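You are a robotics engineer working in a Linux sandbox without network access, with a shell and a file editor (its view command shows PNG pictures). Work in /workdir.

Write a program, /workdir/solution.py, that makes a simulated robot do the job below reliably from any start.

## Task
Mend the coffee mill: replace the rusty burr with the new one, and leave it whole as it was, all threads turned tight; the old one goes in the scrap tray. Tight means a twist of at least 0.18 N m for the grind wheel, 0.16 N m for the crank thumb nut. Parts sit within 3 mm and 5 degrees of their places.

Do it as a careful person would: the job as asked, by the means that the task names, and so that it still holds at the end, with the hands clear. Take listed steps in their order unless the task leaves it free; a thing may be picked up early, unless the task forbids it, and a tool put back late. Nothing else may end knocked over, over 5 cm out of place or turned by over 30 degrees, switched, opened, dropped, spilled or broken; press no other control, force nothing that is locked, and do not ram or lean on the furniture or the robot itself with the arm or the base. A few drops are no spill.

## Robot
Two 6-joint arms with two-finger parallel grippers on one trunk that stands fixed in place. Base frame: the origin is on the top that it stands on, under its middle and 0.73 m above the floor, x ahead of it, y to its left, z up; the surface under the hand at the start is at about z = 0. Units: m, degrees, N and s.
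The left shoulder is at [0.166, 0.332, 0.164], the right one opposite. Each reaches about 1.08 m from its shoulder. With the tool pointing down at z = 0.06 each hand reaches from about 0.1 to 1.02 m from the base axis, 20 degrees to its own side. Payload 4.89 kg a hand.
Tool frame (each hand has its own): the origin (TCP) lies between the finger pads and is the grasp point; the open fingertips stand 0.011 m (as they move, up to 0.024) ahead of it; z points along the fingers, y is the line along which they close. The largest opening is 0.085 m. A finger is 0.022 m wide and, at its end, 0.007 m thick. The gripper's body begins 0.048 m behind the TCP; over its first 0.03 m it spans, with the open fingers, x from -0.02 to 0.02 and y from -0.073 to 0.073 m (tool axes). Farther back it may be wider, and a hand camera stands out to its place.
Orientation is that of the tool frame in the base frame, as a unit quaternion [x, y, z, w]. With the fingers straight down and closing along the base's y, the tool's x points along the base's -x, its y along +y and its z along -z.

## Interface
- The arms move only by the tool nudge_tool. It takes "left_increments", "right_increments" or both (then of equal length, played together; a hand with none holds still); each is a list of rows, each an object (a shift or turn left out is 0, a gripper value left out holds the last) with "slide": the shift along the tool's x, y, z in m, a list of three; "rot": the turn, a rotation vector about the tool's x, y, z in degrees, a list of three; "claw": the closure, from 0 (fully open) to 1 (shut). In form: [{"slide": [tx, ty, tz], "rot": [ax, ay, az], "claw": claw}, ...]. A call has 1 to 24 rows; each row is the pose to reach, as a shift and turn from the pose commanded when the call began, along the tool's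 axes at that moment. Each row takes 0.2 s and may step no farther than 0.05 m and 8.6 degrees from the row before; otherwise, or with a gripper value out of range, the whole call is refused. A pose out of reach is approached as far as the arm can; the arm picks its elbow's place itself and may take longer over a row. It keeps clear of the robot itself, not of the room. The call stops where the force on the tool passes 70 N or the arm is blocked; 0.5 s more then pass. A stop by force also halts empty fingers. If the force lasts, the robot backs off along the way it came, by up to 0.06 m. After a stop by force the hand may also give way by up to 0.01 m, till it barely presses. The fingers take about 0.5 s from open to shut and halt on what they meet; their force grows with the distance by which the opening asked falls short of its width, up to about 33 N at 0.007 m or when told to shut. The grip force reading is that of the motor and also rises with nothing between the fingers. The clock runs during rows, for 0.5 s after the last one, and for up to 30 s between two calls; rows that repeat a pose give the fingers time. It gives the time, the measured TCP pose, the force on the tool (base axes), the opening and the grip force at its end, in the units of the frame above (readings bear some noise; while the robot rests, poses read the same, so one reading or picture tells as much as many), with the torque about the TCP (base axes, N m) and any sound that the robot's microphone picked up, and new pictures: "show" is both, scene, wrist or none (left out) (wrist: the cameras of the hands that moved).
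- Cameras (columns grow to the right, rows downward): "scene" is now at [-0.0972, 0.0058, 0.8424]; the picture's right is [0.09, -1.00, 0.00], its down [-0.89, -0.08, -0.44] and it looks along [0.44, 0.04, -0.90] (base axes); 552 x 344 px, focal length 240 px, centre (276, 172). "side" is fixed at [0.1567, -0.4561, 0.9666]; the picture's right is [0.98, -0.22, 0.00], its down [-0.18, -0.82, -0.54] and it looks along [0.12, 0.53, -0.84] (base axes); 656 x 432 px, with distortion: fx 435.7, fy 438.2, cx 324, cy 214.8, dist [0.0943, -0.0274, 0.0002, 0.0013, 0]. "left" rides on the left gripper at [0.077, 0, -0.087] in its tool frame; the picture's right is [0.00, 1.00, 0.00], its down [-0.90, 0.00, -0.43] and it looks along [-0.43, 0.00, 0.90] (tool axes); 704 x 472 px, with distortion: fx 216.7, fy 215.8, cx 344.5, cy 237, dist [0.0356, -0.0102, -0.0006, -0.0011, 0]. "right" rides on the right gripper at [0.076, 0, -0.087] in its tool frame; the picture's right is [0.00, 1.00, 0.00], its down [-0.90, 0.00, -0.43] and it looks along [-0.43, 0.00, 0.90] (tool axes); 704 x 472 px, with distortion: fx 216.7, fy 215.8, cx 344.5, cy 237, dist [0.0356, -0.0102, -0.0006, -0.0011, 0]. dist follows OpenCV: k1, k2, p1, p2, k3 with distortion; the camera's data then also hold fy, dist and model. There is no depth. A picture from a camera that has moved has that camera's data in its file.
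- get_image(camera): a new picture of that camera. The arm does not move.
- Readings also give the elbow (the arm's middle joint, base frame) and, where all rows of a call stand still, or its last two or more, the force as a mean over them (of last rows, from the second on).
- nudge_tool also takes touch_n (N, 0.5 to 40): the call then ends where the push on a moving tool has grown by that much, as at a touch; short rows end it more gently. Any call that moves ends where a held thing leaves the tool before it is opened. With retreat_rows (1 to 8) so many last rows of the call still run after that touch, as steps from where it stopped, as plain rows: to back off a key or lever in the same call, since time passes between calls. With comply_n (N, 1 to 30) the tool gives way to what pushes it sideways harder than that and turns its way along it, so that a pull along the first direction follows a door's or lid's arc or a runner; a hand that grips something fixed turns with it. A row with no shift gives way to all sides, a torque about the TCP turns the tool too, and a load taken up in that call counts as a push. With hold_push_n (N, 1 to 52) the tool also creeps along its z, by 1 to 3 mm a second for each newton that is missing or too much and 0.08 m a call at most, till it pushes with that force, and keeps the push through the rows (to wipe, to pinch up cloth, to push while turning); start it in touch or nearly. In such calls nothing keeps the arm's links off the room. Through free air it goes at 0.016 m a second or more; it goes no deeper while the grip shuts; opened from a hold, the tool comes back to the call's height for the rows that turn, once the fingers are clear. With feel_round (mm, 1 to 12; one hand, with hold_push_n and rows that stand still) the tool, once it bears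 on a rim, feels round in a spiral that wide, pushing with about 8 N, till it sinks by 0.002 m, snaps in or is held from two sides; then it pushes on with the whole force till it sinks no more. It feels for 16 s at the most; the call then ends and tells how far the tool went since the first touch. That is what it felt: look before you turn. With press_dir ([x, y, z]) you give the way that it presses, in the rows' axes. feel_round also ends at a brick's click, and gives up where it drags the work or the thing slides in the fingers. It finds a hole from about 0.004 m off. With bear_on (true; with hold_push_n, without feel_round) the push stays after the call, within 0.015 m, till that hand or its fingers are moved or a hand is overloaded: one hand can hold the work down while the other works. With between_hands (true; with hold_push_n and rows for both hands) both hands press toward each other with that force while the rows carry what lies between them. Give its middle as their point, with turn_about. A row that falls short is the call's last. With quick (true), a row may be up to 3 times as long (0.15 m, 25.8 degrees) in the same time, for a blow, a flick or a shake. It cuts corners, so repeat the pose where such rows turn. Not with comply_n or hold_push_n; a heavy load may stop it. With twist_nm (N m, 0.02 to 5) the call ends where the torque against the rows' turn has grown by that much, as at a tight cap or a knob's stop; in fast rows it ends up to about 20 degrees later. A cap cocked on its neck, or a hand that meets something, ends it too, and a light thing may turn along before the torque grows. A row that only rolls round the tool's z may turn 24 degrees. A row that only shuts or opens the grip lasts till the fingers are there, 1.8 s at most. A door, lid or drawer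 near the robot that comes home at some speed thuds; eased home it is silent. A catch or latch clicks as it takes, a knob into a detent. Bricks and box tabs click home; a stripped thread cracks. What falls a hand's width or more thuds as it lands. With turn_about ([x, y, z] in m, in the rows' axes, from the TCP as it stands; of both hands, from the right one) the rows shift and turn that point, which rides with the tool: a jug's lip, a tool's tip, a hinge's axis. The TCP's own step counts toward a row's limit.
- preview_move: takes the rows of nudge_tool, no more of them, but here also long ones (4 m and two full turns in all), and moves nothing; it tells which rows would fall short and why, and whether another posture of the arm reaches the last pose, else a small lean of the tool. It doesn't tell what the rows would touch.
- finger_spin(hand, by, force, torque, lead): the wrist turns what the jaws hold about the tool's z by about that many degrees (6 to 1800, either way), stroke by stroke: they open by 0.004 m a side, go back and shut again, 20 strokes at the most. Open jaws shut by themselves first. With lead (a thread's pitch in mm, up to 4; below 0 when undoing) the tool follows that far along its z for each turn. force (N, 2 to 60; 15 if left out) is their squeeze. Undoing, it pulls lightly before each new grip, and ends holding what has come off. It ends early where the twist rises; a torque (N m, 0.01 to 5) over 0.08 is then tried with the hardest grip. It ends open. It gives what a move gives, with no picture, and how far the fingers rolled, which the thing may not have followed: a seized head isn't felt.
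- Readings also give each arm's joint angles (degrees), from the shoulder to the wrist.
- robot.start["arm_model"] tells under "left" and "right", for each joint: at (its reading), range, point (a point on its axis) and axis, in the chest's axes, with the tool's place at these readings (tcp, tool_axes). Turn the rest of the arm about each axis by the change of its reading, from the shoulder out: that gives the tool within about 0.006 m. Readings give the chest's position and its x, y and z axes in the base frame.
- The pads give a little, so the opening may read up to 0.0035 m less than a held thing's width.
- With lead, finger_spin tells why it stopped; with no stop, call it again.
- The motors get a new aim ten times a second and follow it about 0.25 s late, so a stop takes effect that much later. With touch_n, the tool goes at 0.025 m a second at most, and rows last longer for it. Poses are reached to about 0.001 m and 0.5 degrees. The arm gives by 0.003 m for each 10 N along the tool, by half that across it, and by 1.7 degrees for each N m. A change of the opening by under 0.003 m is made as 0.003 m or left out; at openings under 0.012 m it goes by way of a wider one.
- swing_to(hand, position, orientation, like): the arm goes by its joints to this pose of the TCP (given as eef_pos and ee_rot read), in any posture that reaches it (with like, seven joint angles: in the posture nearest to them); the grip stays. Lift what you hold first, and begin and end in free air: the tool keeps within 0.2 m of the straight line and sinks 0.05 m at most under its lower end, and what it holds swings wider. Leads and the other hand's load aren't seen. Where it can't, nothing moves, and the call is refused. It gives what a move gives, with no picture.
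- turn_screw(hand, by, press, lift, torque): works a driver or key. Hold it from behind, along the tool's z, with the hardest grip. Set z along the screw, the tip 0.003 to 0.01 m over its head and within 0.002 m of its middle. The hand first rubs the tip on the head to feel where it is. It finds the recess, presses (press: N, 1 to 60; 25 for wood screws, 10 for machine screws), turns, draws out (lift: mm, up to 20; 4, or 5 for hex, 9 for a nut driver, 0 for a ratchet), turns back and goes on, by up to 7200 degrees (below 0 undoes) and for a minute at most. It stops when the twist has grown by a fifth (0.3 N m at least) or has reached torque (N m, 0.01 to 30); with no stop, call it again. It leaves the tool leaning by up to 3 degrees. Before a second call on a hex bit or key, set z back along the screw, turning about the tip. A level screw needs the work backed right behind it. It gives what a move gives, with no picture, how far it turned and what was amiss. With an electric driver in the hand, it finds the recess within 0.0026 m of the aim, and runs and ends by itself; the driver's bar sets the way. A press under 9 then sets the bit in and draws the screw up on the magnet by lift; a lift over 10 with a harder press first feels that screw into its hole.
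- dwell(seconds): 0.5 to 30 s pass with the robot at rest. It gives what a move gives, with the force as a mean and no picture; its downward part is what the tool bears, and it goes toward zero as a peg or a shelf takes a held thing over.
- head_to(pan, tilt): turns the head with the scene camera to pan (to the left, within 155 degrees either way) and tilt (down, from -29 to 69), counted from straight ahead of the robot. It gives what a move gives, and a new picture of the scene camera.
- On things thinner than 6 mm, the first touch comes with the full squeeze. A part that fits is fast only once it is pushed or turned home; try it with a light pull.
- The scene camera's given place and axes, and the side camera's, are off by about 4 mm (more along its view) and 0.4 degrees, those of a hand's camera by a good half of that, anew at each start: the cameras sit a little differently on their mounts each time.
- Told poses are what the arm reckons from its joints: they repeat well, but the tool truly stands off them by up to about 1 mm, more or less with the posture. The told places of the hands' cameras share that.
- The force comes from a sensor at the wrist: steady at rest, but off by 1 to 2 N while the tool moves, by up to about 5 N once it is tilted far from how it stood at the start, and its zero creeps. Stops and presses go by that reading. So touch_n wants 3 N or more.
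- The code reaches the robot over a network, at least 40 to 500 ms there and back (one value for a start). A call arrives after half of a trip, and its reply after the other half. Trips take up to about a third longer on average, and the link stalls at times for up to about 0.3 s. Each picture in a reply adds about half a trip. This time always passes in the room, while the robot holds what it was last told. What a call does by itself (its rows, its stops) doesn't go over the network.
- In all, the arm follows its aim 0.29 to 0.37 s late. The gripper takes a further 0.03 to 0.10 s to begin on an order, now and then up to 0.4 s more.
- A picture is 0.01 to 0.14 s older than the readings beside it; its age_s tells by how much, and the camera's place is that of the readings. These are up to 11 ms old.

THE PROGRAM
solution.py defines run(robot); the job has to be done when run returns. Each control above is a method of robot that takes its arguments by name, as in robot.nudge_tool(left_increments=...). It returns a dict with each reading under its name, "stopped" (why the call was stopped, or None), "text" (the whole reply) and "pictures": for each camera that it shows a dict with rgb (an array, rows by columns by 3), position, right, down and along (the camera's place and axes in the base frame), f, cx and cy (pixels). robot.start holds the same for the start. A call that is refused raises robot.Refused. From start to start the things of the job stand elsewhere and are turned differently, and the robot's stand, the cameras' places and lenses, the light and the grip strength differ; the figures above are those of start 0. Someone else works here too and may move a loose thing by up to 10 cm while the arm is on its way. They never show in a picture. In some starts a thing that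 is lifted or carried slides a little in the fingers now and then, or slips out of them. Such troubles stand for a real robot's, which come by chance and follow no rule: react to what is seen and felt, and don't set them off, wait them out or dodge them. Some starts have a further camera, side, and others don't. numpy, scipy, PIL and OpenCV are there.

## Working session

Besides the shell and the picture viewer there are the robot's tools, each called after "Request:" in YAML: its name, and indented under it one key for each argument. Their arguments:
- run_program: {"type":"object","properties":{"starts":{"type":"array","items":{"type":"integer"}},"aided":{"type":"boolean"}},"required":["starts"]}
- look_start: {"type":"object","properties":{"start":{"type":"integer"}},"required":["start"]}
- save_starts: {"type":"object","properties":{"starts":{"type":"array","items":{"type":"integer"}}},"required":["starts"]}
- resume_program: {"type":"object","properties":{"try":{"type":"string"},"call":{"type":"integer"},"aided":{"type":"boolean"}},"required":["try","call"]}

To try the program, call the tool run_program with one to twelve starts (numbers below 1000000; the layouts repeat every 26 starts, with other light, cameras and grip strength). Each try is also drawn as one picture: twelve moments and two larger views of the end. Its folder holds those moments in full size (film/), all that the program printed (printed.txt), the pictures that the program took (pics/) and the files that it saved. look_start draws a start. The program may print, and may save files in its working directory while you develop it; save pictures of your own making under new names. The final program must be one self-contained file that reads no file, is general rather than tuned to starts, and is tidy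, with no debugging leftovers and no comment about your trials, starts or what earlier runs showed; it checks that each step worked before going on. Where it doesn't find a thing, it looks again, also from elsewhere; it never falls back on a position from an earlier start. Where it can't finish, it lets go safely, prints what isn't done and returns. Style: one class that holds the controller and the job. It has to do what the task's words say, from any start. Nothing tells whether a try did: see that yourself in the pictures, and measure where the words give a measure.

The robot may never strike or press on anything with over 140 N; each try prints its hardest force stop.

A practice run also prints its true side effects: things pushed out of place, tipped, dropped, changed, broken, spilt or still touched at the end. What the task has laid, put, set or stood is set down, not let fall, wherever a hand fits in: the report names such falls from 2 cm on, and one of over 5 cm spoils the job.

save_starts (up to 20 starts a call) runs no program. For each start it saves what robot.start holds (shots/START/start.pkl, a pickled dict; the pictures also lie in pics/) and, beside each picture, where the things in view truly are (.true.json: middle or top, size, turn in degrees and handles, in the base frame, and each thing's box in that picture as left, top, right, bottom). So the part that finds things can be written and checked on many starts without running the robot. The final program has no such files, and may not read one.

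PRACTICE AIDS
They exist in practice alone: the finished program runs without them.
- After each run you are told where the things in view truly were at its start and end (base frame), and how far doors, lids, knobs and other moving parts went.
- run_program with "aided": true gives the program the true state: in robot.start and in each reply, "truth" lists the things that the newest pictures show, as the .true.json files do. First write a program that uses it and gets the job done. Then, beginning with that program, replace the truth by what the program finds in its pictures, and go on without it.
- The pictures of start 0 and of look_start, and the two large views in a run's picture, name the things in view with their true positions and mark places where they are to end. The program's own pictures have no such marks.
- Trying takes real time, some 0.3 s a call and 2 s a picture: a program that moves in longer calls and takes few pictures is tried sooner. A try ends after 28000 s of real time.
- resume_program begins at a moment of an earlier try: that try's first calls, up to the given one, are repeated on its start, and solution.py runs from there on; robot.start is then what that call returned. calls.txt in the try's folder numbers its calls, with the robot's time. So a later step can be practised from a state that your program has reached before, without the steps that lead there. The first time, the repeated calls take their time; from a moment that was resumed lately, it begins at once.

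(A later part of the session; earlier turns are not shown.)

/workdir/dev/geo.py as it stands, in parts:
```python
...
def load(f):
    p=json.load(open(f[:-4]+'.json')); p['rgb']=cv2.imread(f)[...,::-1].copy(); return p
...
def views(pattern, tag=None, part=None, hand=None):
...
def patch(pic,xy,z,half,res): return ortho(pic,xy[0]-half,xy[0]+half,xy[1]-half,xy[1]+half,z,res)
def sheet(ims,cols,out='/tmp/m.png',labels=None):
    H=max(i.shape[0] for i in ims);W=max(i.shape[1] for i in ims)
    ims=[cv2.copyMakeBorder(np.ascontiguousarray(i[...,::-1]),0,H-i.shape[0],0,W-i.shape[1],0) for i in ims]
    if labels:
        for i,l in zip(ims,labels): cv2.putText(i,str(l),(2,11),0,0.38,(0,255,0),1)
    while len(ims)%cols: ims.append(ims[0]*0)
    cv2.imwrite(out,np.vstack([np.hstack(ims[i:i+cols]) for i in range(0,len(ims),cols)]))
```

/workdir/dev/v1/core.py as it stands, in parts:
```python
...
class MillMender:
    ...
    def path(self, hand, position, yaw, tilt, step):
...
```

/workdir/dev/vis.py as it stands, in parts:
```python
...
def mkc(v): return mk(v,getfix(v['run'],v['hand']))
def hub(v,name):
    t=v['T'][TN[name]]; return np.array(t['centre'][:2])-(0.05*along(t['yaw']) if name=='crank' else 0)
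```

```bash
cd /workdir; cat dev/v1/aid.py; cat dev/mock.py
```

```text
import json, traceback
TN = {'thumb nut': 'crank thumb nut', 'crank': 'mill crank', 'collar': 'lock collar', 'wheel': 'grind wheel', 'hopper': 'mill hopper',
      'rusty burr': 'rusty burr', 'new burr': 'new burr'}


def project(pic, P):
    d = np.asarray(P, float) - np.array(pic['position'])
    z = d @ np.array(pic['along']); zz = np.maximum(z, 1e-3)
    x = d @ np.array(pic['right']) / zz; y = d @ np.array(pic['down']) / zz
    k1, k2, p1, p2, k3 = pic.get('dist', [0] * 5)
    r2 = np.minimum(x * x + y * y, 4.5); g = 1 + r2 * (k1 + r2 * (k2 + r2 * k3))
    u = x * g + 2 * p1 * x * y + p2 * (r2 + 2 * x * x); v = y * g + p1 * (r2 + 2 * y * y) + 2 * p2 * x * y
    return np.where(z > 1e-3, pic['cx'] + pic['f'] * u, -1e4), np.where(z > 1e-3, pic['cy'] + pic.get('fy', pic['f']) * v, -1e4)


class Spy:
    def __init__(self, robot):
        self._r = robot; self.n = 0; self.start = robot.start; self.Refused = robot.Refused; self.log = open('calls.log', 'w')
    def __getattr__(self, k):
        f = getattr(self._r, k)
        def call(**kw):
            r = f(**kw); self.n += 1
            if k == 'nudge_tool':
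                h = 'right' if 'right_increments' in kw else 'left'
                import sys
                fr = sys._getframe(1); names = []
                while fr and len(names) < 4:
                    if fr.f_code.co_name not in ('nudge', 'move', 'shift'): names.append(fr.f_code.co_name)
                    fr = fr.f_back
                g = lambda v: ' '.join('%g' % x for x in v)
                extra = [l for l in r['text'].split('\n') if not l.startswith(('time:', 'left_', 'right_', 'chest', 'head pan')) and 'joints allow' not in l]
                self.log.write('%d t%.0f %s %s [%s] F[%s] M[%s] w%.1f j6 %.0f %s\n' % (self.n, r['time'], '<'.join(names[:3]), h[0], g(r[h + '_eef_pos']), g(r[h + '_force']), g(r[h + '_moment']), r[h + '_width'] * 1000, r[h + '_joint angles'][6], ' | '.join(extra)[:200]))
                self.log.flush()
                odd = [l for l in extra if 'by as much as was asked' not in l and 'torque grew' not in l]
                if odd: print('!', self.n, '<'.join(names[:3]), ' | '.join(odd)[:160])
            return r
        return call


class Aided(MillMender):
    def __init__(self, robot):
        super().__init__(robot)
        self.T = {}; self.cur = ''; self.out = open('views.jsonl', 'w'); self.cal = set(); self.used = []
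    def note(self, s):
        self.robot.log.write('# %s: %s\n' % (self.cur, s))
        if 'tight' in s: print(self.robot.n, self.cur, s)
    def glance(self, hand, tag):
        r = self.robot.get_image(camera=hand)
        for t in r['truth']:
            c = t.get('centre', t.get('top')); o = self.T.get(t['name'])
            if o and t['name'] != TN.get(self.cur) and np.linalg.norm(np.array(c[:2]) - o.get('centre', o.get('top'))[:2]) > 0.012 and 'drawer' not in t['name']:
                print('MOVED', self.robot.n, self.cur, tag, t['name'], o.get('centre', o.get('top')), o.get('yaw'), '->', c, t.get('yaw'), t.get('tilt'))
            self.T[t['name']] = t
        self.seen = {t['name'] for t in r['truth']}
        self.out.write(json.dumps({'n': self.robot.n, 'hand': hand, 'tag': tag, 'part': self.cur, 'pos': list(self.state[hand + '_eef_pos']), 'rot': list(self.state[hand + '_ee_rot']), 'width': self.width(hand), 'truth': r['truth']}) + '\n'); self.out.flush()
        t = self.T.get(TN.get(self.cur))
        if t and tag in ('gripped', 'lifted', 'hover', 'stuck', 'mill+', 'spot', 'tray'):
            p, R = self.measured(hand)
            c = np.array(t['centre'])
            if self.cur == 'crank': c[:2] -= 0.05 * along(t['yaw'])
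            b = self.T['coffee mill body']
            self.robot.log.write('# %s %s inhand %s tilt %s dyaw %.0f | from mill %s dyaw %.0f\n' % (self.cur, tag, np.round(R.T @ (c - p) * 1000, 1), t.get('tilt'), wrap(t['yaw'] - self.yaw_tilt(hand)[0]), np.round((c[:2] - b['centre'][:2]) * 1000), wrap(t['yaw'] - b['yaw'])))
        return r['pictures'][hand]
    def view(self, hand, xy, z, yaw, tag, tilt=0, hang=0.025, opening=None):
        pos = np.r_[xy - (frame(yaw, tilt) @ CAMERA_OFFSET)[:2], z]
        self.travel(hand, pos, yaw, tilt, hang, opening)
        return self.glance(hand, tag)
    def get_mill(self):
        b = self.T['coffee mill body']
        self.mill = np.array(b['centre'][:2]); self.mill_yaw = b['yaw']
    def survey(self):
        pics = []
        for xy in ([0.27, -0.03], [0.40, -0.30]):
            pics.append(self.view('right', np.array(xy), 0.40, 0, 'survey', opening=0.085))
        self.get_mill()
        xs = np.arange(0.1, 0.8, 0.005); ys = np.arange(-0.8, 0.3, 0.005)
        X, Y = np.meshgrid(xs, ys, indexing='ij'); self.grid = np.dstack([X, Y])
        wood = np.zeros(X.shape, bool)
        for p in pics:
            L = np.log(cv2.GaussianBlur(p['rgb'].astype(np.float32), (0, 0), 0.8) + 6)
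            t = np.dstack([L[..., 1], L[..., 0] - L[..., 1], L[..., 1] - L[..., 2]])
            top = t[:260]; t = t - np.median(top[(top[..., 2] > 0.15) & (top[..., 0] > 3.8)], 0)
            m = (t[..., 0] > -1.2) & (abs(t[..., 1]) < 0.12) & (t[..., 2] > -0.11) & (t[..., 2] < 0.25)
            m = cv2.morphologyEx(m.astype(np.uint8), cv2.MORPH_OPEN, np.ones((9, 9), np.uint8))
            u, v = project(p, np.dstack([X, Y, 0 * X]))
            wood |= cv2.remap(m, u.astype(np.float32), v.astype(np.float32), cv2.INTER_NEAREST) > 0
        wood[[0, -1]] = False; wood[:, [0, -1]] = False
        self.room = cv2.distanceTransform(wood.astype(np.uint8), cv2.DIST_L2, 5) * 0.005
        cv2.imwrite('room.png', np.clip(self.room[::-1, ::-1] * 1500, 0, 255).astype(np.uint8))
    def free_spot(self, name, offset):
        part = PARTS[name]
        size = {'crank': 0.06, 'hopper': 0.05}.get(name, 0.02)
        g = self.grid; reach = g - self.base['right']; r = np.linalg.norm(reach, axis=2)
        gap = np.minimum(self.room + 0.01, np.linalg.norm(g - self.mill, axis=2) - 0.14) - size
        for n, xy, s in self.used:
            if n != name: gap = np.minimum(gap, np.linalg.norm(g - xy, axis=2) - s - size)
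        ideal = self.base['right'] + np.array([0.40, 0.10 if name != 'crank' and name != 'hopper' else -0.05])
        score = np.minimum(gap, 0.07) - 0.12 * np.linalg.norm(g - ideal, axis=2) - (r < 0.31) - (r > 0.7)
        i = np.unravel_index(np.argmax(score), score.shape); xy = g[i].copy()
        self.used = [u for u in self.used if u[0] != name] + [(name, xy.copy(), size)]
        yaw = self.heading('right', xy)
        if name == 'crank':
            yaw = self.nearest_yaw('right', xy, self.mill_yaw + offset, 360); xy = xy - 0.048 * along(self.mill_yaw)
        self.note('spot %s gap %.3f' % (xy, gap[i]))
        self.view('right', xy, 0.085 + self.hang(part), yaw, 'spot', hang=self.hang(part))
        return xy, yaw
    def measure_mill(self, hand, name, offset=None):
        self.cur = name; part = PARTS[name]; h = self.heading(hand, self.mill)
        if hand not in self.cal:
            self.cal.add(hand)
            for z, d, tilt in ((0.34, 0, 0), (0.26, -120, 0), (0.26, 0, 0), (0.26, 120, 0)):
                self.view(hand, self.mill, z, h + d, 'cal', tilt, opening=0.085)
            self.view(hand, self.mill + 0.01 * along(h), 0.26, h, 'cal', 30); self.get_mill()
        for _ in range(3):
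            old = self.mill
            yaw = self.heading(hand, self.mill); hang = 0.025 if offset is None else self.hang(part)
            self.view(hand, self.mill + (0.035 * along(yaw) if part.tilt else 0), MILL_TOP + 0.01 + hang, yaw, 'mill' if offset is None else 'mill+', part.tilt, hang, 0.06 if offset is None else None)
            self.get_mill()
            if np.linalg.norm(old - self.mill) < 0.01: break
    def where(self, name):
        t = self.T[TN[name]]; xy = np.array(t['centre'][:2])
        if name == 'crank': xy = xy - 0.05 * along(t['yaw'])
        return xy, t
    def find(self, hand, name):
        self.cur = ''; part = PARTS[name]
        xy = self.laid.get(name, self.where(name)[0])
        if self.width(hand) < 0.01: self.jaws(hand, 0.04)
        yaw = bearing(xy - self.base[hand])
        self.view(hand, xy + (0.02 * along(yaw) if part.tilt else 0), 0.2, yaw, 'far ' + name, part.tilt, opening=0.06)
        for _ in range(3):
            xy, t = self.where(name); yaw = bearing(xy - self.base[hand])
            self.view(hand, xy + (0.02 * along(yaw) if part.tilt else 0), 0.10 if name in ('hopper', 'crank', 'new burr') else 0.07, yaw, 'near ' + name, part.tilt)
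            if np.linalg.norm(self.where(name)[0] - xy) < 0.01: break
        xy, t = self.where(name); self.cur = name
        if t['tilt'] > 12 or t['foot_top_z'][0] > 0.01: raise RuntimeError('lying %s' % t)
        self.laid[name] = xy
        return xy, max(0, t['foot_top_z'][0]), t['yaw']
    def table_grip_yaw(self, hand, name, xy, part_yaw):
        if name == 'crank':
            return self.nearest_yaw(hand, xy, part_yaw + wrap(self.mill_grip_yaw(hand, PARTS[name]) - self.mill_yaw), 360)
        if name == 'hopper': return self.nearest_yaw(hand, xy, part_yaw, 180)
        return bearing(xy - self.base[hand])
    def find_scrap_tray(self):
        for _ in range(2):
            xy = np.array(self.T['cmill scrap']['top'][:2]); yaw = bearing(xy - self.base['left'])
            self.view('left', xy + 0.05 * along(yaw), 0.2, yaw, 'tray', 30, 0.045)
            if np.linalg.norm(xy - self.T['cmill scrap']['top'][:2]) < 0.01: break
        return xy


def run(robot):
    m = Aided(Spy(robot))
    try:
        m.mend()
        print('done')
    except Exception:
        print(traceback.format_exc()[-500:])
        for h in SIDE: m.glance(h, 'fail')
        m.robot.get_image(camera='scene')
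"""Kinematic stand-in for smoke tests: python3 dev/mock.py file start"""
import sys, pickle, json, glob, math, runpy, os, copy
import numpy as np
from scipy.spatial.transform import Rotation as Rot
G = {'crank thumb nut': (.193, .017, .0235, .001), 'mill crank': (.181, .045, .0204, 0), 'lock collar': (.172, .009, .0232, 0), 'grind wheel': (.163, .009, .033, .0015),
     'mill hopper': (.103, .06, .022, 0), 'rusty burr': (.103, .031, .0208, 0), 'new burr': (.103, .031, .0208, 0)}
LEVEL = {'mill hopper': .047, 'rusty burr': .027, 'new burr': .027}
class Refused(Exception): pass
class Mock:
    Refused = Refused
    def __init__(s, n):
        s.start = pickle.load(open(f'/workdir/shots/{n}/start.pkl', 'rb')); s.r = dict(s.start); s.T = {}
        for f in glob.glob(f'/workdir/shots/{n}/pics/*.true.json'):
            for t in json.load(open(f))['things']: s.T[t['name']] = t
        b = s.T['coffee mill body']; s.m = np.array(b['centre'][:2]); s.yaw = b['yaw']
        s.P = {k: [np.r_[s.m, g[0]], s.yaw] for k, g in G.items()}; s.P['new burr'] = [np.r_[s.T['new burr']['centre'][:2], .004], 0]
        s.th = {'crank thumb nut': 0, 'grind wheel': 0}
        s.pose = {h: (np.array(s.r[h + '_eef_pos']), Rot.from_quat(s.r[h + '_ee_rot']).as_matrix()) for h in ('left', 'right')}
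        s.ty = {h: 0 for h in s.pose}; s.w = {h: .0853 for h in s.pose}; s.held = {h: None for h in s.pose}; s.t = 0; s.mz = 0; s.pics = 0
    def reply(s, stopped=None):
        r = s.r = dict(s.r); r['stopped'] = stopped; r['text'] = stopped or 'time:'; r['time'] = s.t
        for h, sd in (('left', -1), ('right', 1)):
            p, R = s.pose[h]; w = p - .242 * R[:, 2]; d = w[:2] - [.06, -.42 * sd]
            hd = math.degrees(math.atan2(d[1], d[0]) - sd * math.asin(min(.99, .133 / np.linalg.norm(d))))
            j6 = sd * (hd - s.ty[h])
            if abs(j6) > 175: print('MOCK wrist out of range', h, j6, p)
            r[h + '_eef_pos'] = p.round(4).tolist(); r[h + '_ee_rot'] = Rot.from_matrix(R).as_quat().tolist(); r[h + '_width'] = s.w[h]
            r[h + '_joint angles'] = [sd * hd, 0, 0, 0, 0, 0, j6]; r[h + '_moment'] = [0, 0, s.mz]; r[h + '_force'] = [0, 0, 0]
        return r
    def preview_move(s, **k): return {'text': 'all rows are reached', 'stopped': None}
    def dwell(s, seconds): s.t += seconds; return s.reply()
    def nudge_tool(s, left_increments=None, right_increments=None, touch_n=None, twist_nm=None, **k):
        h = 'left' if left_increments else 'right'; rows = left_increments or right_increments
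        assert 1 <= len(rows) <= 24
        p0, R0 = s.pose[h]; s.t += .7
        for row in rows:
            s.t += .2
            p = p0 + R0 @ row.get('slide', [0, 0, 0]); R = R0 @ Rot.from_rotvec(row.get('rot', [0, 0, 0]), degrees=True).as_matrix()
            pp, Rp = s.pose[h]; d = Rot.from_matrix(Rp.T @ R).as_rotvec(degrees=True)
            if np.linalg.norm(p - pp) > .05 or np.linalg.norm(d) > (24 if np.abs(row.get('rot', [0, 0, 0])[:2]).max() < 1e-6 else 8.6): raise Refused('step %s %s' % (p - pp, d))
            dy = (math.degrees(math.atan2(-R[0, 1], R[1, 1])) - s.ty[h] + 180) % 360 - 180
            n = s.held[h]
            if n:
                q = s.P[n][0] + (p - pp); on = np.linalg.norm(q[:2] - s.m) < .004 and s.P[n][0][2] < .205
                if n in s.th and on and s.P[n][0][2] < G[n][0] + 6 * G[n][3] + .002 and (s.th[n] < 2160 or dy < 0):
                    s.th[n] = min(s.th[n] + dy, 2160); q[2] = G[n][0] + max(0, s.th[n]) / 360 * G[n][3]; s.mz = max(0, -s.th[n] * .03)
                    if twist_nm and s.mz > twist_nm: s.ty[h] += dy; s.pose[h] = p, R; return s.reply('the torque grew')
                    if touch_n and abs(p[2] - pp[2]) > 0: return s.reply("by as much as was asked, row's line")
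                else:
                    fl = G[n][0] + 6 * G[n][3] if on else .004 * ('burr' in n)
                    if q[2] < fl - 1e-6 and touch_n:
                        s.pose[h] = p + [0, 0, fl - q[2]], R; s.P[n][0][2] = fl; return s.reply("by as much as was asked, row's line")
                    if np.abs(R[:, 2] - Rp[:, 2]).max() > 1e-4 or 'burr' in n: q = p + R @ s.off
                s.P[n] = [q, s.P[n][1] + dy]
            s.pose[h] = p, R; s.ty[h] += dy
            if 'claw' in row:
                assert 0 <= row['claw'] <= 1
                s.w[h] = .0853 * (1 - row['claw']); s.held[h] = None; s.mz = 0
                if row['claw'] > .99:
                    for n, (q, y) in s.P.items():
                        g = p + R[:, 2] * (.018 if 'burr' in n else .024) - q - [0, 0, LEVEL.get(n, .002)]
                        if np.abs(g).max() < .004: s.held[h] = n; s.w[h] = G[n][2]; s.off = R.T @ (q - p)
        return s.reply()
    def get_image(s, camera):
        s.pics += 1
        pic = dict(s.start['pictures'][camera]); T = copy.deepcopy(s.T)
        for n, (q, y) in s.P.items():
            c = q + [0, 0, G[n][1] / 2]
            if n == 'mill crank': c[:2] += .05 * np.array([math.cos(math.radians(y)), math.sin(math.radians(y))])
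            T[n] = {'name': n, 'centre': c.tolist(), 'yaw': y, 'tilt': 0, 'foot_top_z': [q[2], q[2] + G[n][1]]}
        return {'pictures': {camera: pic}, 'truth': list(T.values()), 'text': ''}
if __name__ == '__main__':
    f = os.path.abspath(sys.argv[1]); os.makedirs('/tmp/mock', exist_ok=True); os.chdir('/tmp/mock')
    for n in sys.argv[2:]:
        m = Mock(int(n)); runpy.run_path(f)['run'](m); print(n, 'time', round(m.t), 'pics', m.pics, {k: np.round(v[0], 3).tolist() for k, v in m.P.items() if abs(v[0][2] - G[k][0]) > .002})
```

```bash
cd /workdir; cat dev/geo.py dev/vis.py dev/col.py dev/mont.py dev/slides.py
```

```text
import numpy as np, cv2, pickle, json
def project(pic, P):
    P=np.asarray(P,float); d=P-np.array(pic['position'])
    z=d@np.array(pic['along']); zz=np.maximum(z,1e-3)
    x=d@np.array(pic['right'])/zz; y=d@np.array(pic['down'])/zz
    k1,k2,p1,p2,k3=pic.get('dist') or [0]*5
    r2=x*x+y*y; r2=np.minimum(r2,4.5); g=1+r2*(k1+r2*(k2+r2*k3))
    u=x*g+2*p1*x*y+p2*(r2+2*x*x); v=y*g+p1*(r2+2*y*y)+2*p2*x*y
    u=pic['cx']+pic['f']*u; v=pic['cy']+pic.get('fy',pic['f'])*v
    return np.where(z>1e-3,u,-1e4),np.where(z>1e-3,v,-1e4)
def ortho(pic,x0,x1,y0,y1,z,res):
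    xs=np.arange(x1,x0,-res); ys=np.arange(y1,y0,-res)
    X,Y=np.meshgrid(xs,ys,indexing='ij')
    u,v=project(pic,np.stack([X,Y,np.full_like(X,z)],-1))
    return cv2.remap(pic['rgb'],u.astype(np.float32),v.astype(np.float32),cv2.INTER_LINEAR)
def load(f):
    p=json.load(open(f[:-4]+'.json')); p['rgb']=cv2.imread(f)[...,::-1].copy(); return p
import glob, os
def views(pattern, tag=None, part=None, hand=None):
    for d in sorted(glob.glob('/workdir/runs/'+pattern)):
        if not os.path.exists(d+'/views.jsonl'): continue
        fs=sorted((f for f in glob.glob(d+'/pics/*.png') if f.endswith(('_left.png','_right.png')) and not os.path.basename(f).startswith('000')),key=lambda f:int(os.path.basename(f).split('_')[0]))
        for l,f in zip(open(d+'/views.jsonl'),fs):
            v=json.loads(l); assert v['hand'] in f
            if tag and not any(v['tag']==t or (t.endswith('*') and v['tag'].startswith(t[:-1])) for t in tag.split('|')): continue
            if part is not None and v['part'] not in part.split('|'): continue
            if hand and v['hand']!=hand: continue
            v['file']=f; v['run']=d.split('/')[-1]; v['T']={t['name']:t for t in v.get('truth',[])}
            yield v
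TN = {'thumb nut': 'crank thumb nut', 'crank': 'mill crank', 'collar': 'lock collar', 'wheel': 'grind wheel', 'hopper': 'mill hopper','rusty burr': 'rusty burr', 'new burr': 'new burr'}
def patch(pic,xy,z,half,res): return ortho(pic,xy[0]-half,xy[0]+half,xy[1]-half,xy[1]+half,z,res)
def sheet(ims,cols,out='/tmp/m.png',labels=None):
    H=max(i.shape[0] for i in ims);W=max(i.shape[1] for i in ims)
    ims=[cv2.copyMakeBorder(np.ascontiguousarray(i[...,::-1]),0,H-i.shape[0],0,W-i.shape[1],0) for i in ims]
    if labels:
        for i,l in zip(ims,labels): cv2.putText(i,str(l),(2,11),0,0.38,(0,255,0),1)
    while len(ims)%cols: ims.append(ims[0]*0)
    cv2.imwrite(out,np.vstack([np.hstack(ims[i:i+cols]) for i in range(0,len(ims),cols)]))
import sys; sys.path.insert(0,'/workdir/dev')
from geo import *
from scipy.optimize import least_squares
from scipy.spatial.transform import Rotation
import math
def along(d): d=np.radians(d); return np.stack([np.cos(d),np.sin(d)],-1)
def wrap(d,p=360): return (d+p/2)%p-p/2
def mk(v,fix=np.zeros(6)):
    p=load(v['file']); A=np.array([p['right'],p['down'],p['along']]).T
    w=dict(p); w['told']=(np.array(p['position']),A); w['img']=p['rgb'].astype(np.float32)
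    return setfix(w,fix)
def setfix(w,fix):
    w=dict(w); pos,A=w['told']; w['position']=pos+A@fix[:3]; A=A@Rotation.from_rotvec(fix[3:]).as_matrix()
    w['right'],w['down'],w['along']=A.T; w['axes']=A; return w
def sample(w,xy,z,key='img'):
    u,v=project(w,np.dstack([xy[...,0],xy[...,1],np.full(xy.shape[:-1],z)]))
    return cv2.remap(w[key],u.astype(np.float32),v.astype(np.float32),cv2.INTER_CUBIC,borderMode=cv2.BORDER_REPLICATE)
def rim_points(w,c,z,r,reach,sign=0):
    ang=np.arange(0,360,4.); rs=r+np.linspace(-reach,reach,41)
    S=sample(w,c+rs[None,:,None]*along(ang)[:,None,:],z)
    G=cv2.GaussianBlur(np.gradient(S,axis=1),(7,3),0)
    g=np.linalg.norm(G,axis=2) if not sign else sign*G.sum(2)
    i=np.clip(g.argmax(1),1,39); k=np.arange(len(ang))
    a,b,d=g[k,i-1],g[k,i],g[k,i+1]
    rr=rs[i]+np.clip(0.5*(a-d)/np.minimum(a-2*b+d,-1e-6),-1,1)*(rs[1]-rs[0])
    return c+rr[:,None]*along(ang), b
def fit_circle(w,c,z,r,reach=0.003,sign=0):
    x=np.r_[c,r]
    for re in (reach,max(0.0012,reach/2)):
        P,b=rim_points(w,x[:2],z,x[2],re,sign)
        f=lambda x:np.linalg.norm(P-x[:2],axis=1)-x[2]
        x=least_squares(f,x,loss='cauchy',f_scale=0.0002,x_scale=0.001).x
    good=abs(f(x))<0.0005
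    return x[:2],x[2],good.mean(),P[good]
def calibrate(ws,pts,z,c,r):
    rays=[(np.c_[P,np.full(len(P),z)]-w['position'])@w['axes'] for w,P in zip(ws,pts)]
    def res(x):
        out=[x[:3]/0.0025,x[3:6]/0.005]
        for w,d in zip(ws,rays):
            w=setfix(w,x[:6]); d=d@w['axes'].T; P=w['position'][:2]+d[:,:2]*((z-w['position'][2])/d[:,2:])
            out.append((np.linalg.norm(P-x[6:8],axis=1)-x[8])/0.0008)
        return np.concatenate(out)
    s=least_squares(res,np.r_[np.zeros(6),c,r],x_scale=0.001)
    return s.x,s.fun[6:].std()*0.8
RIMZ=0.156
def runcal(run,hand):
    vs=list(views(run,'cal',hand=hand))
    if not vs: return None
    z,r=(RIMZ,0.047) if hand=='right' else (0.105,0.0375)
    c=np.array(vs[0]['T']['coffee mill body']['centre'][:2]); ws=[mk(v) for v in vs]
    F=[fit_circle(w,c,z,r,0.005,1) for w in ws]
    x,sd=calibrate(ws,[f[3] for f in F],z,c,r)
    return x,sd,F,c,ws,z,r
if __name__=='__main__':
  np.set_printoptions(suppress=True,precision=2,linewidth=170)
  for run in sorted(glob.glob('runs/017*')):
    run=run[5:]
    for hand in ('right','left'):
        o=runcal(run,hand)
        if not o: continue
        x,sd,F,c,ws,z,r=o
        print(run,hand,'fix',x[:3]*1e3,np.degrees(x[3:6]),'c',(x[6:8]-c)*1e3,'r %.2f sd %.2f'%(x[8]*1e3,sd),[round(float(f[2]),2) for f in F])
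        print('    per view',np.array([(fit_circle(setfix(w,x[:6]),c,z,r,0.003,1)[0]-x[6:8])*1e3 for w in ws]).ravel())
_C={}
def getfix(run,hand):
    if (run,hand) not in _C:
        vs=list(views(run,'cal',hand=hand)); z,r=(RIMZ,0.047) if hand=='right' else (0.105,0.0376)
        if not vs: return np.zeros(6)
        c=np.array(vs[0]['T']['coffee mill body']['centre'][:2]); ws=[mk(v) for v in vs]; x=np.r_[np.zeros(6),c,r]
        for reach in (0.005,0.002):
            W=[setfix(w,x[:6]) for w in ws]
            x,sd=calibrate(W,[fit_circle(w,x[6:8],z,x[8],reach,1)[3] for w in W],z,c,r)
        _C[run,hand]=x[:6]
    return _C[run,hand]
def mkc(v): return mk(v,getfix(v['run'],v['hand']))
def hub(v,name):
    t=v['T'][TN[name]]; return np.array(t['centre'][:2])-(0.05*along(t['yaw']) if name=='crank' else 0)
import sys; sys.path.insert(0,'dev')
from geo import *
import glob
def tones(rgb):
    L=np.log(cv2.GaussianBlur(rgb.astype(np.float32),(0,0),0.8)+6)
    return np.dstack([L[...,1],L[...,0]-L[...,1],L[...,1]-L[...,2]])
if __name__=='__main__':
  for s in [int(x.split('/')[1]) for x in sorted(glob.glob('shots/*'),key=lambda x:int(x.split('/')[1]))]:
    d=pickle.load(open(f'shots/{s}/start.pkl','rb'))
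    out=[]
    for cam in ('right','left'):
        p=d['pictures'][cam]; t=tones(p['rgb'][:260])
        m=(t[...,2]>0.15)&(t[...,0]>3.8)
        w=np.median(t[m],0); sd=np.percentile(t[m]-w,[5,95],axis=0)
        out.append('%s  %s clip %.2f'%(np.round(w,2),np.round(sd.T,2).tolist(),(p['rgb'][:260,:,0]>250).mean()))
    print(s,out[0].replace('0.0','.0').replace('0.','.')[:60] if 0 else '%3d L%.2f a%.2f b%.2f'%(s,*w), np.round(sd.T.astype(float),2).tolist(),out[0][-9:],out[1][-9:])
import sys,cv2,numpy as np,argparse
a=argparse.ArgumentParser();a.add_argument('files',nargs='+');a.add_argument('-o',default='/tmp/m.png');a.add_argument('-c',type=int,default=2);a.add_argument('-s',type=float,default=1);a.add_argument('--crop',default=None);a.add_argument('--flip',action='store_true');a.add_argument('-g',type=float,default=1)
a=a.parse_args()
ims=[]
for f in a.files:
    im=cv2.imread(f)
    if a.crop:
        x0,y0,x1,y1=map(int,a.crop.split(','));im=im[y0:y1,x0:x1]
    if a.flip: im=im[::-1,::-1]
    im=cv2.resize(im,None,fx=a.s,fy=a.s,interpolation=cv2.INTER_CUBIC if a.s>1 else cv2.INTER_AREA)
    if a.g!=1: im=(255*(im/255.)**a.g).astype(np.uint8)
    im=im.copy();cv2.putText(im,'/'.join(f.split('/')[-3::2])[:-4],(3,14),0,0.45,(0,255,0),1)
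    ims.append(im)
H=max(i.shape[0] for i in ims);W=max(i.shape[1] for i in ims)
ims=[cv2.copyMakeBorder(i,0,H-i.shape[0],0,W-i.shape[1],0) for i in ims]
while len(ims)%a.c: ims.append(ims[0]*0)
cv2.imwrite(a.o,np.vstack([np.hstack(ims[i:i+a.c]) for i in range(0,len(ims),a.c)]))
import sys,re,glob,numpy as np
for f in sorted(glob.glob('/workdir/runs/'+sys.argv[1]+'/calls.log')):
    ref=None; n=0
    for l in open(f):
        if l[0]!='#':
            n=l.split()[0]
            if 'left the tool' in l or 'heard' in l or 'passed its limit' in l: print(f.split('/')[-2],re.sub(r'F\[.*?j6 \S+','',l.strip())[:170])
            continue
        m=re.match(r'# (.*) (\S+) inhand \[(.*?)\] tilt (\S+) dyaw (\S+)',l)
        if not m: continue
        p=np.array(m.group(3).split(),float); t=float(m.group(4))
        if m.group(2)=='gripped': ref=(p,t); continue
        if ref and (np.abs(p-ref[0]).max()>1.7 or abs(t-ref[1])>2.5): print(f.split('/')[-2],n,m.group(1),m.group(2),(p-ref[0]).round(1),'tilt',t); ref=(p,t)
```

```bash
cd /workdir; ls runs/017_start111 runs/017_start111/film; python3 - <<'E'
import sys; sys.path.insert(0,'dev')
from geo import *
for v in views('017_start111'): print(v['n'],v['hand'][0],v['tag'],v['part'],end=' | ')
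print()
v=next(views('017_start111'))
for t in v['truth']: print(t)
E
python3 dev/slides.py '017*'
```

```text
runs/017_start111:
calls.log
calls.txt
film
film.png
pics
printed.txt
room.png
solution.py
views.jsonl

runs/017_start111/film:
00_0s.png
01_26s.png
02_70s.png
03_99s.png
04_128s.png
05_184s.png
06_234s.png
07_327s.png
08_412s.png
09_515s.png
10_710s.png
11_749s.png
4 r survey  | 6 r survey  | 8 r cal thumb nut | 10 r cal thumb nut | 12 r cal thumb nut | 14 r cal thumb nut | 16 r cal thumb nut | 18 r mill thumb nut | 21 r pregrasp thumb nut | 50 r gripped thumb nut | 52 r lifted thumb nut | 57 r spot thumb nut | 63 r released thumb nut | 67 r mill crank | 70 r pregrasp crank | 73 r gripped crank | 75 r lifted crank | 79 r spot crank | 85 r released crank | 89 r mill collar | 92 r pregrasp collar | 95 r gripped collar | 97 r lifted collar | 101 r spot collar | 107 r released collar | 111 r mill wheel | 114 r pregrasp wheel | 143 r gripped wheel | 145 r lifted wheel | 150 r spot wheel | 156 r released wheel | 160 r mill hopper | 163 r pregrasp hopper | 166 r gripped hopper | 169 r lifted hopper | 173 r spot hopper | 179 r released hopper | 183 l cal rusty burr | 185 l cal rusty burr | 187 l cal rusty burr | 189 l cal rusty burr | 191 l cal rusty burr | 193 l mill rusty burr | 196 l pregrasp rusty burr | 199 l gripped rusty burr | 202 l lifted rusty burr | 206 l tray rusty burr | 212 l released rusty burr | 217 r far new burr  | 219 r near new burr  | 222 r pregrasp new burr | 225 r gripped new burr | 227 r lifted new burr | 231 r mill+ new burr | 234 r hover new burr | 242 r released new burr | 246 r far hopper  | 248 r near hopper  | 251 r pregrasp hopper | 254 r gripped hopper | 256 r lifted hopper | 260 r mill+ hopper | 263 r hover hopper | 268 r stuck hopper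 | 275 r released hopper | 279 r far wheel  | 282 r near wheel  | 286 r pregrasp wheel | 289 r gripped wheel | 291 r lifted wheel | 295 r mill+ wheel | 298 r hover wheel | 336 r released wheel | 340 r far collar  | 343 r near collar  | 347 r pregrasp collar | 350 r gripped collar | 352 r lifted collar | 356 r mill+ collar | 359 r hover collar | 366 r released collar | 370 r far crank  | 372 r near crank  | 375 r pregrasp crank | 378 r gripped crank | 380 r lifted crank | 384 r mill+ crank | 387 r hover crank | 393 r released crank | 397 r far thumb nut  | 400 r near thumb nut  | 404 r pregrasp thumb nut | 407 r gripped thumb nut | 409 r lifted thumb nut | 413 r mill+ thumb nut | 416 r hover thumb nut | 455 r released thumb nut | 457 r mill thumb nut | 
{'name': 'coffee mill body', 'centre': [0.23, -0.083, 0.102], 'size': [0.13, 0.13, 0.204], 'yaw': -144.0, 'tilt': 0, 'foot_top_z': [0.0, 0.204]}
{'name': 'new burr', 'centre': [0.239, -0.302, 0.02], 'size': [0.042, 0.04, 0.031], 'yaw': -114.0, 'tilt': 0, 'foot_top_z': [0.004, 0.035]}
{'name': 'mill hopper', 'centre': [0.23, -0.083, 0.133], 'size': [0.1, 0.1, 0.06], 'yaw': -144.0, 'tilt': 0, 'foot_top_z': [0.103, 0.163]}
{'name': 'lock collar', 'centre': [0.23, -0.084, 0.176], 'size': [0.023, 0.023, 0.009], 'yaw': -144.0, 'tilt': 0, 'foot_top_z': [0.172, 0.181]}
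{'name': 'mill crank', 'centre': [0.19, -0.112, 0.203], 'size': [0.119, 0.026, 0.045], 'yaw': -144.0, 'tilt': 0, 'foot_top_z': [0.181, 0.226]}
{'name': 'grind wheel', 'centre': [0.23, -0.083, 0.168], 'size': [0.034, 0.032, 0.009], 'yaw': -144.0, 'tilt': 0, 'foot_top_z': [0.163, 0.172]}
{'name': 'crank thumb nut', 'centre': [0.23, -0.083, 0.201], 'size': [0.024, 0.023, 0.017], 'yaw': -144.0, 'tilt': 0, 'foot_top_z': [0.193, 0.21]}
{'name': 'rusty burr', 'centre': [0.23, -0.083, 0.119], 'size': [0.042, 0.04, 0.031], 'yaw': -144.0, 'tilt': 0, 'foot_top_z': [0.103, 0.134]}
{'name': 'cmill scrap', 'top': [0.283, 0.352, 0.004], 'size': [0.144, 0.104], 'yaw': -89.0}
{'name': 'coffee mill drawer', 'centre': [0.218, -0.067, 0.028], 'handles': [[0.186, -0.022, 0.033]], 'moves': 'slides', 'axis': [-0.58, 0.81, 0.0], 'now': 0.0, 'shut_open': [0.0, 0.06]}
{'name': 'coffee mill leaflet', 'centre': [0.648, 0.066, 0.133], 'size': [0.42, 0.193, 0.265], 'yaw': -88.0, 'tilt': 0, 'foot_top_z': [0.0, 0.265]}
017_start106 263 new burr spot [0.2 0.1 0.1] tilt 30.0
017_start106 320 new burr spot [ 0.1 -0.1  0.1] tilt 30.0
017_start106 377 new burr spot [-0.8  0.1 -0.2] tilt 30.0
017_start106 434 new burr spot [0.1 0.4 0. ] tilt 30.0
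017_start122 99 t199 travel<view<free_spot r [0.5557 -0.2017 0.264]  heard: thud | stopped in row 8 (right hand): the held thing left the tool; the commanded pose is now the measured 
017_start122 99 collar spot [ 20.7   1.5 238.2] tilt 180.0
017_start122 166 t351 travel<view<free_spot r [0.7238 -0.5644 0.3102]  stops so far: 1, the hardest at 135 N | stopped in row 16 (right hand): the force on the tool passed its limit a
017_start122 166 hopper spot [-2.7 -1.   2.4] tilt 6.0
017_start125 171 t350 travel<view<free_spot r [0.7253 -0.5573 0.3104]  stops so far: 1, the hardest at 124 N | stopped in row 14 (right hand): the force on the tool passed its limit a
017_start125 243 t483 travel<view<find r [0.7199 -0.53 0.2649]  stops so far: 2, the hardest at 124 N | stopped in row 14 (right hand): the force on the tool passed its limit at 70 N 
017_start125 245 t484 travel<view<find r [0.7265 -0.5397 0.2237]  stops so far: 3, the hardest at 124 N | stopped in row 4 (right hand): the force on the tool passed its limit at 70 N
```

View /workdir/start0/pics/000_scene.png

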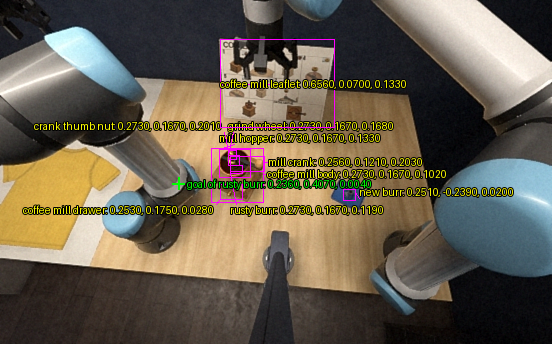

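```bash
cd /workdir; python3 - <<'E'
import sys; sys.path.insert(0,'dev')
from geo import *
vs=list(views('017_start1[12]*','survey'))[:6]
sheet([load(v['file'])['rgb'] for v in vs],2,'/tmp/m.png',[v['run'] for v in vs])
E
```

```text
(no output)
```

View /tmp/m.png

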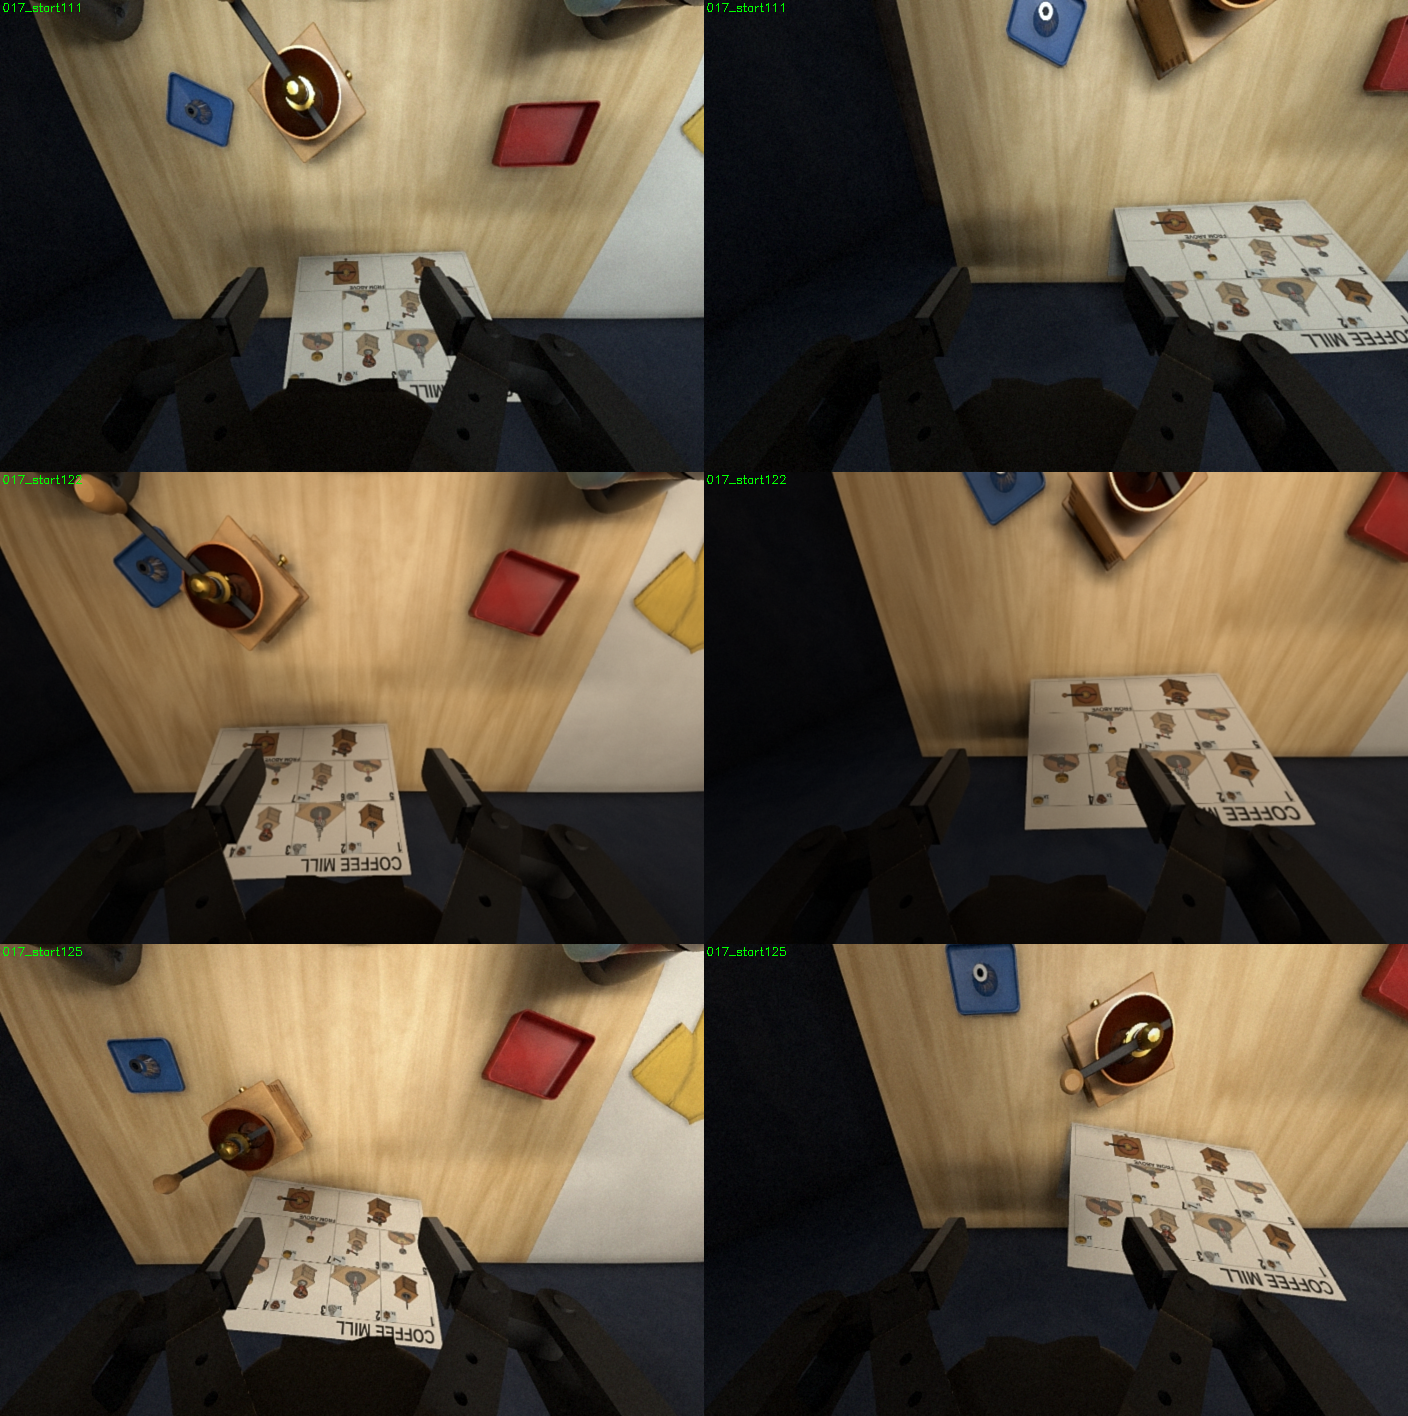

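```bash
cd /workdir; python3 - <<'E'
import sys; sys.path.insert(0,'dev')
from vis import *
ims=[];L=[]
for run in ('017_start111','017_start125','017_start129','017_start122'):
  vs=list(views(run,'mill'))
  for v in vs[:7]:
    w=mkc(v); c=v['T']['coffee mill body']['centre'][:2]
    ims.append(patch(w,c,0.16 if v['hand']=='right' else 0.105,0.07,0.0007)); L.append(v['part'])
  while len(ims)%7: ims.append(ims[0]*0); L.append('')
sheet(ims,7,'/tmp/m.png',L)
ims=[];L=[]
for run in ('017_start111','017_start125','017_start129','017_start122'):
  for v in views(run,'near *'):
    n=v['tag'][5:]
    w=mkc(v); c=hub(v,n)
    ims.append(patch(w,c,{'hopper':0.053,'new burr':0.035}.get(n,0.009),0.06 if n in('hopper','crank') else 0.03,0.0006 if n in('hopper','crank') else 0.0003)); L.append(n)
sheet(ims,7,'/tmp/m2.png',L)
E
```

```text
(no output)
```

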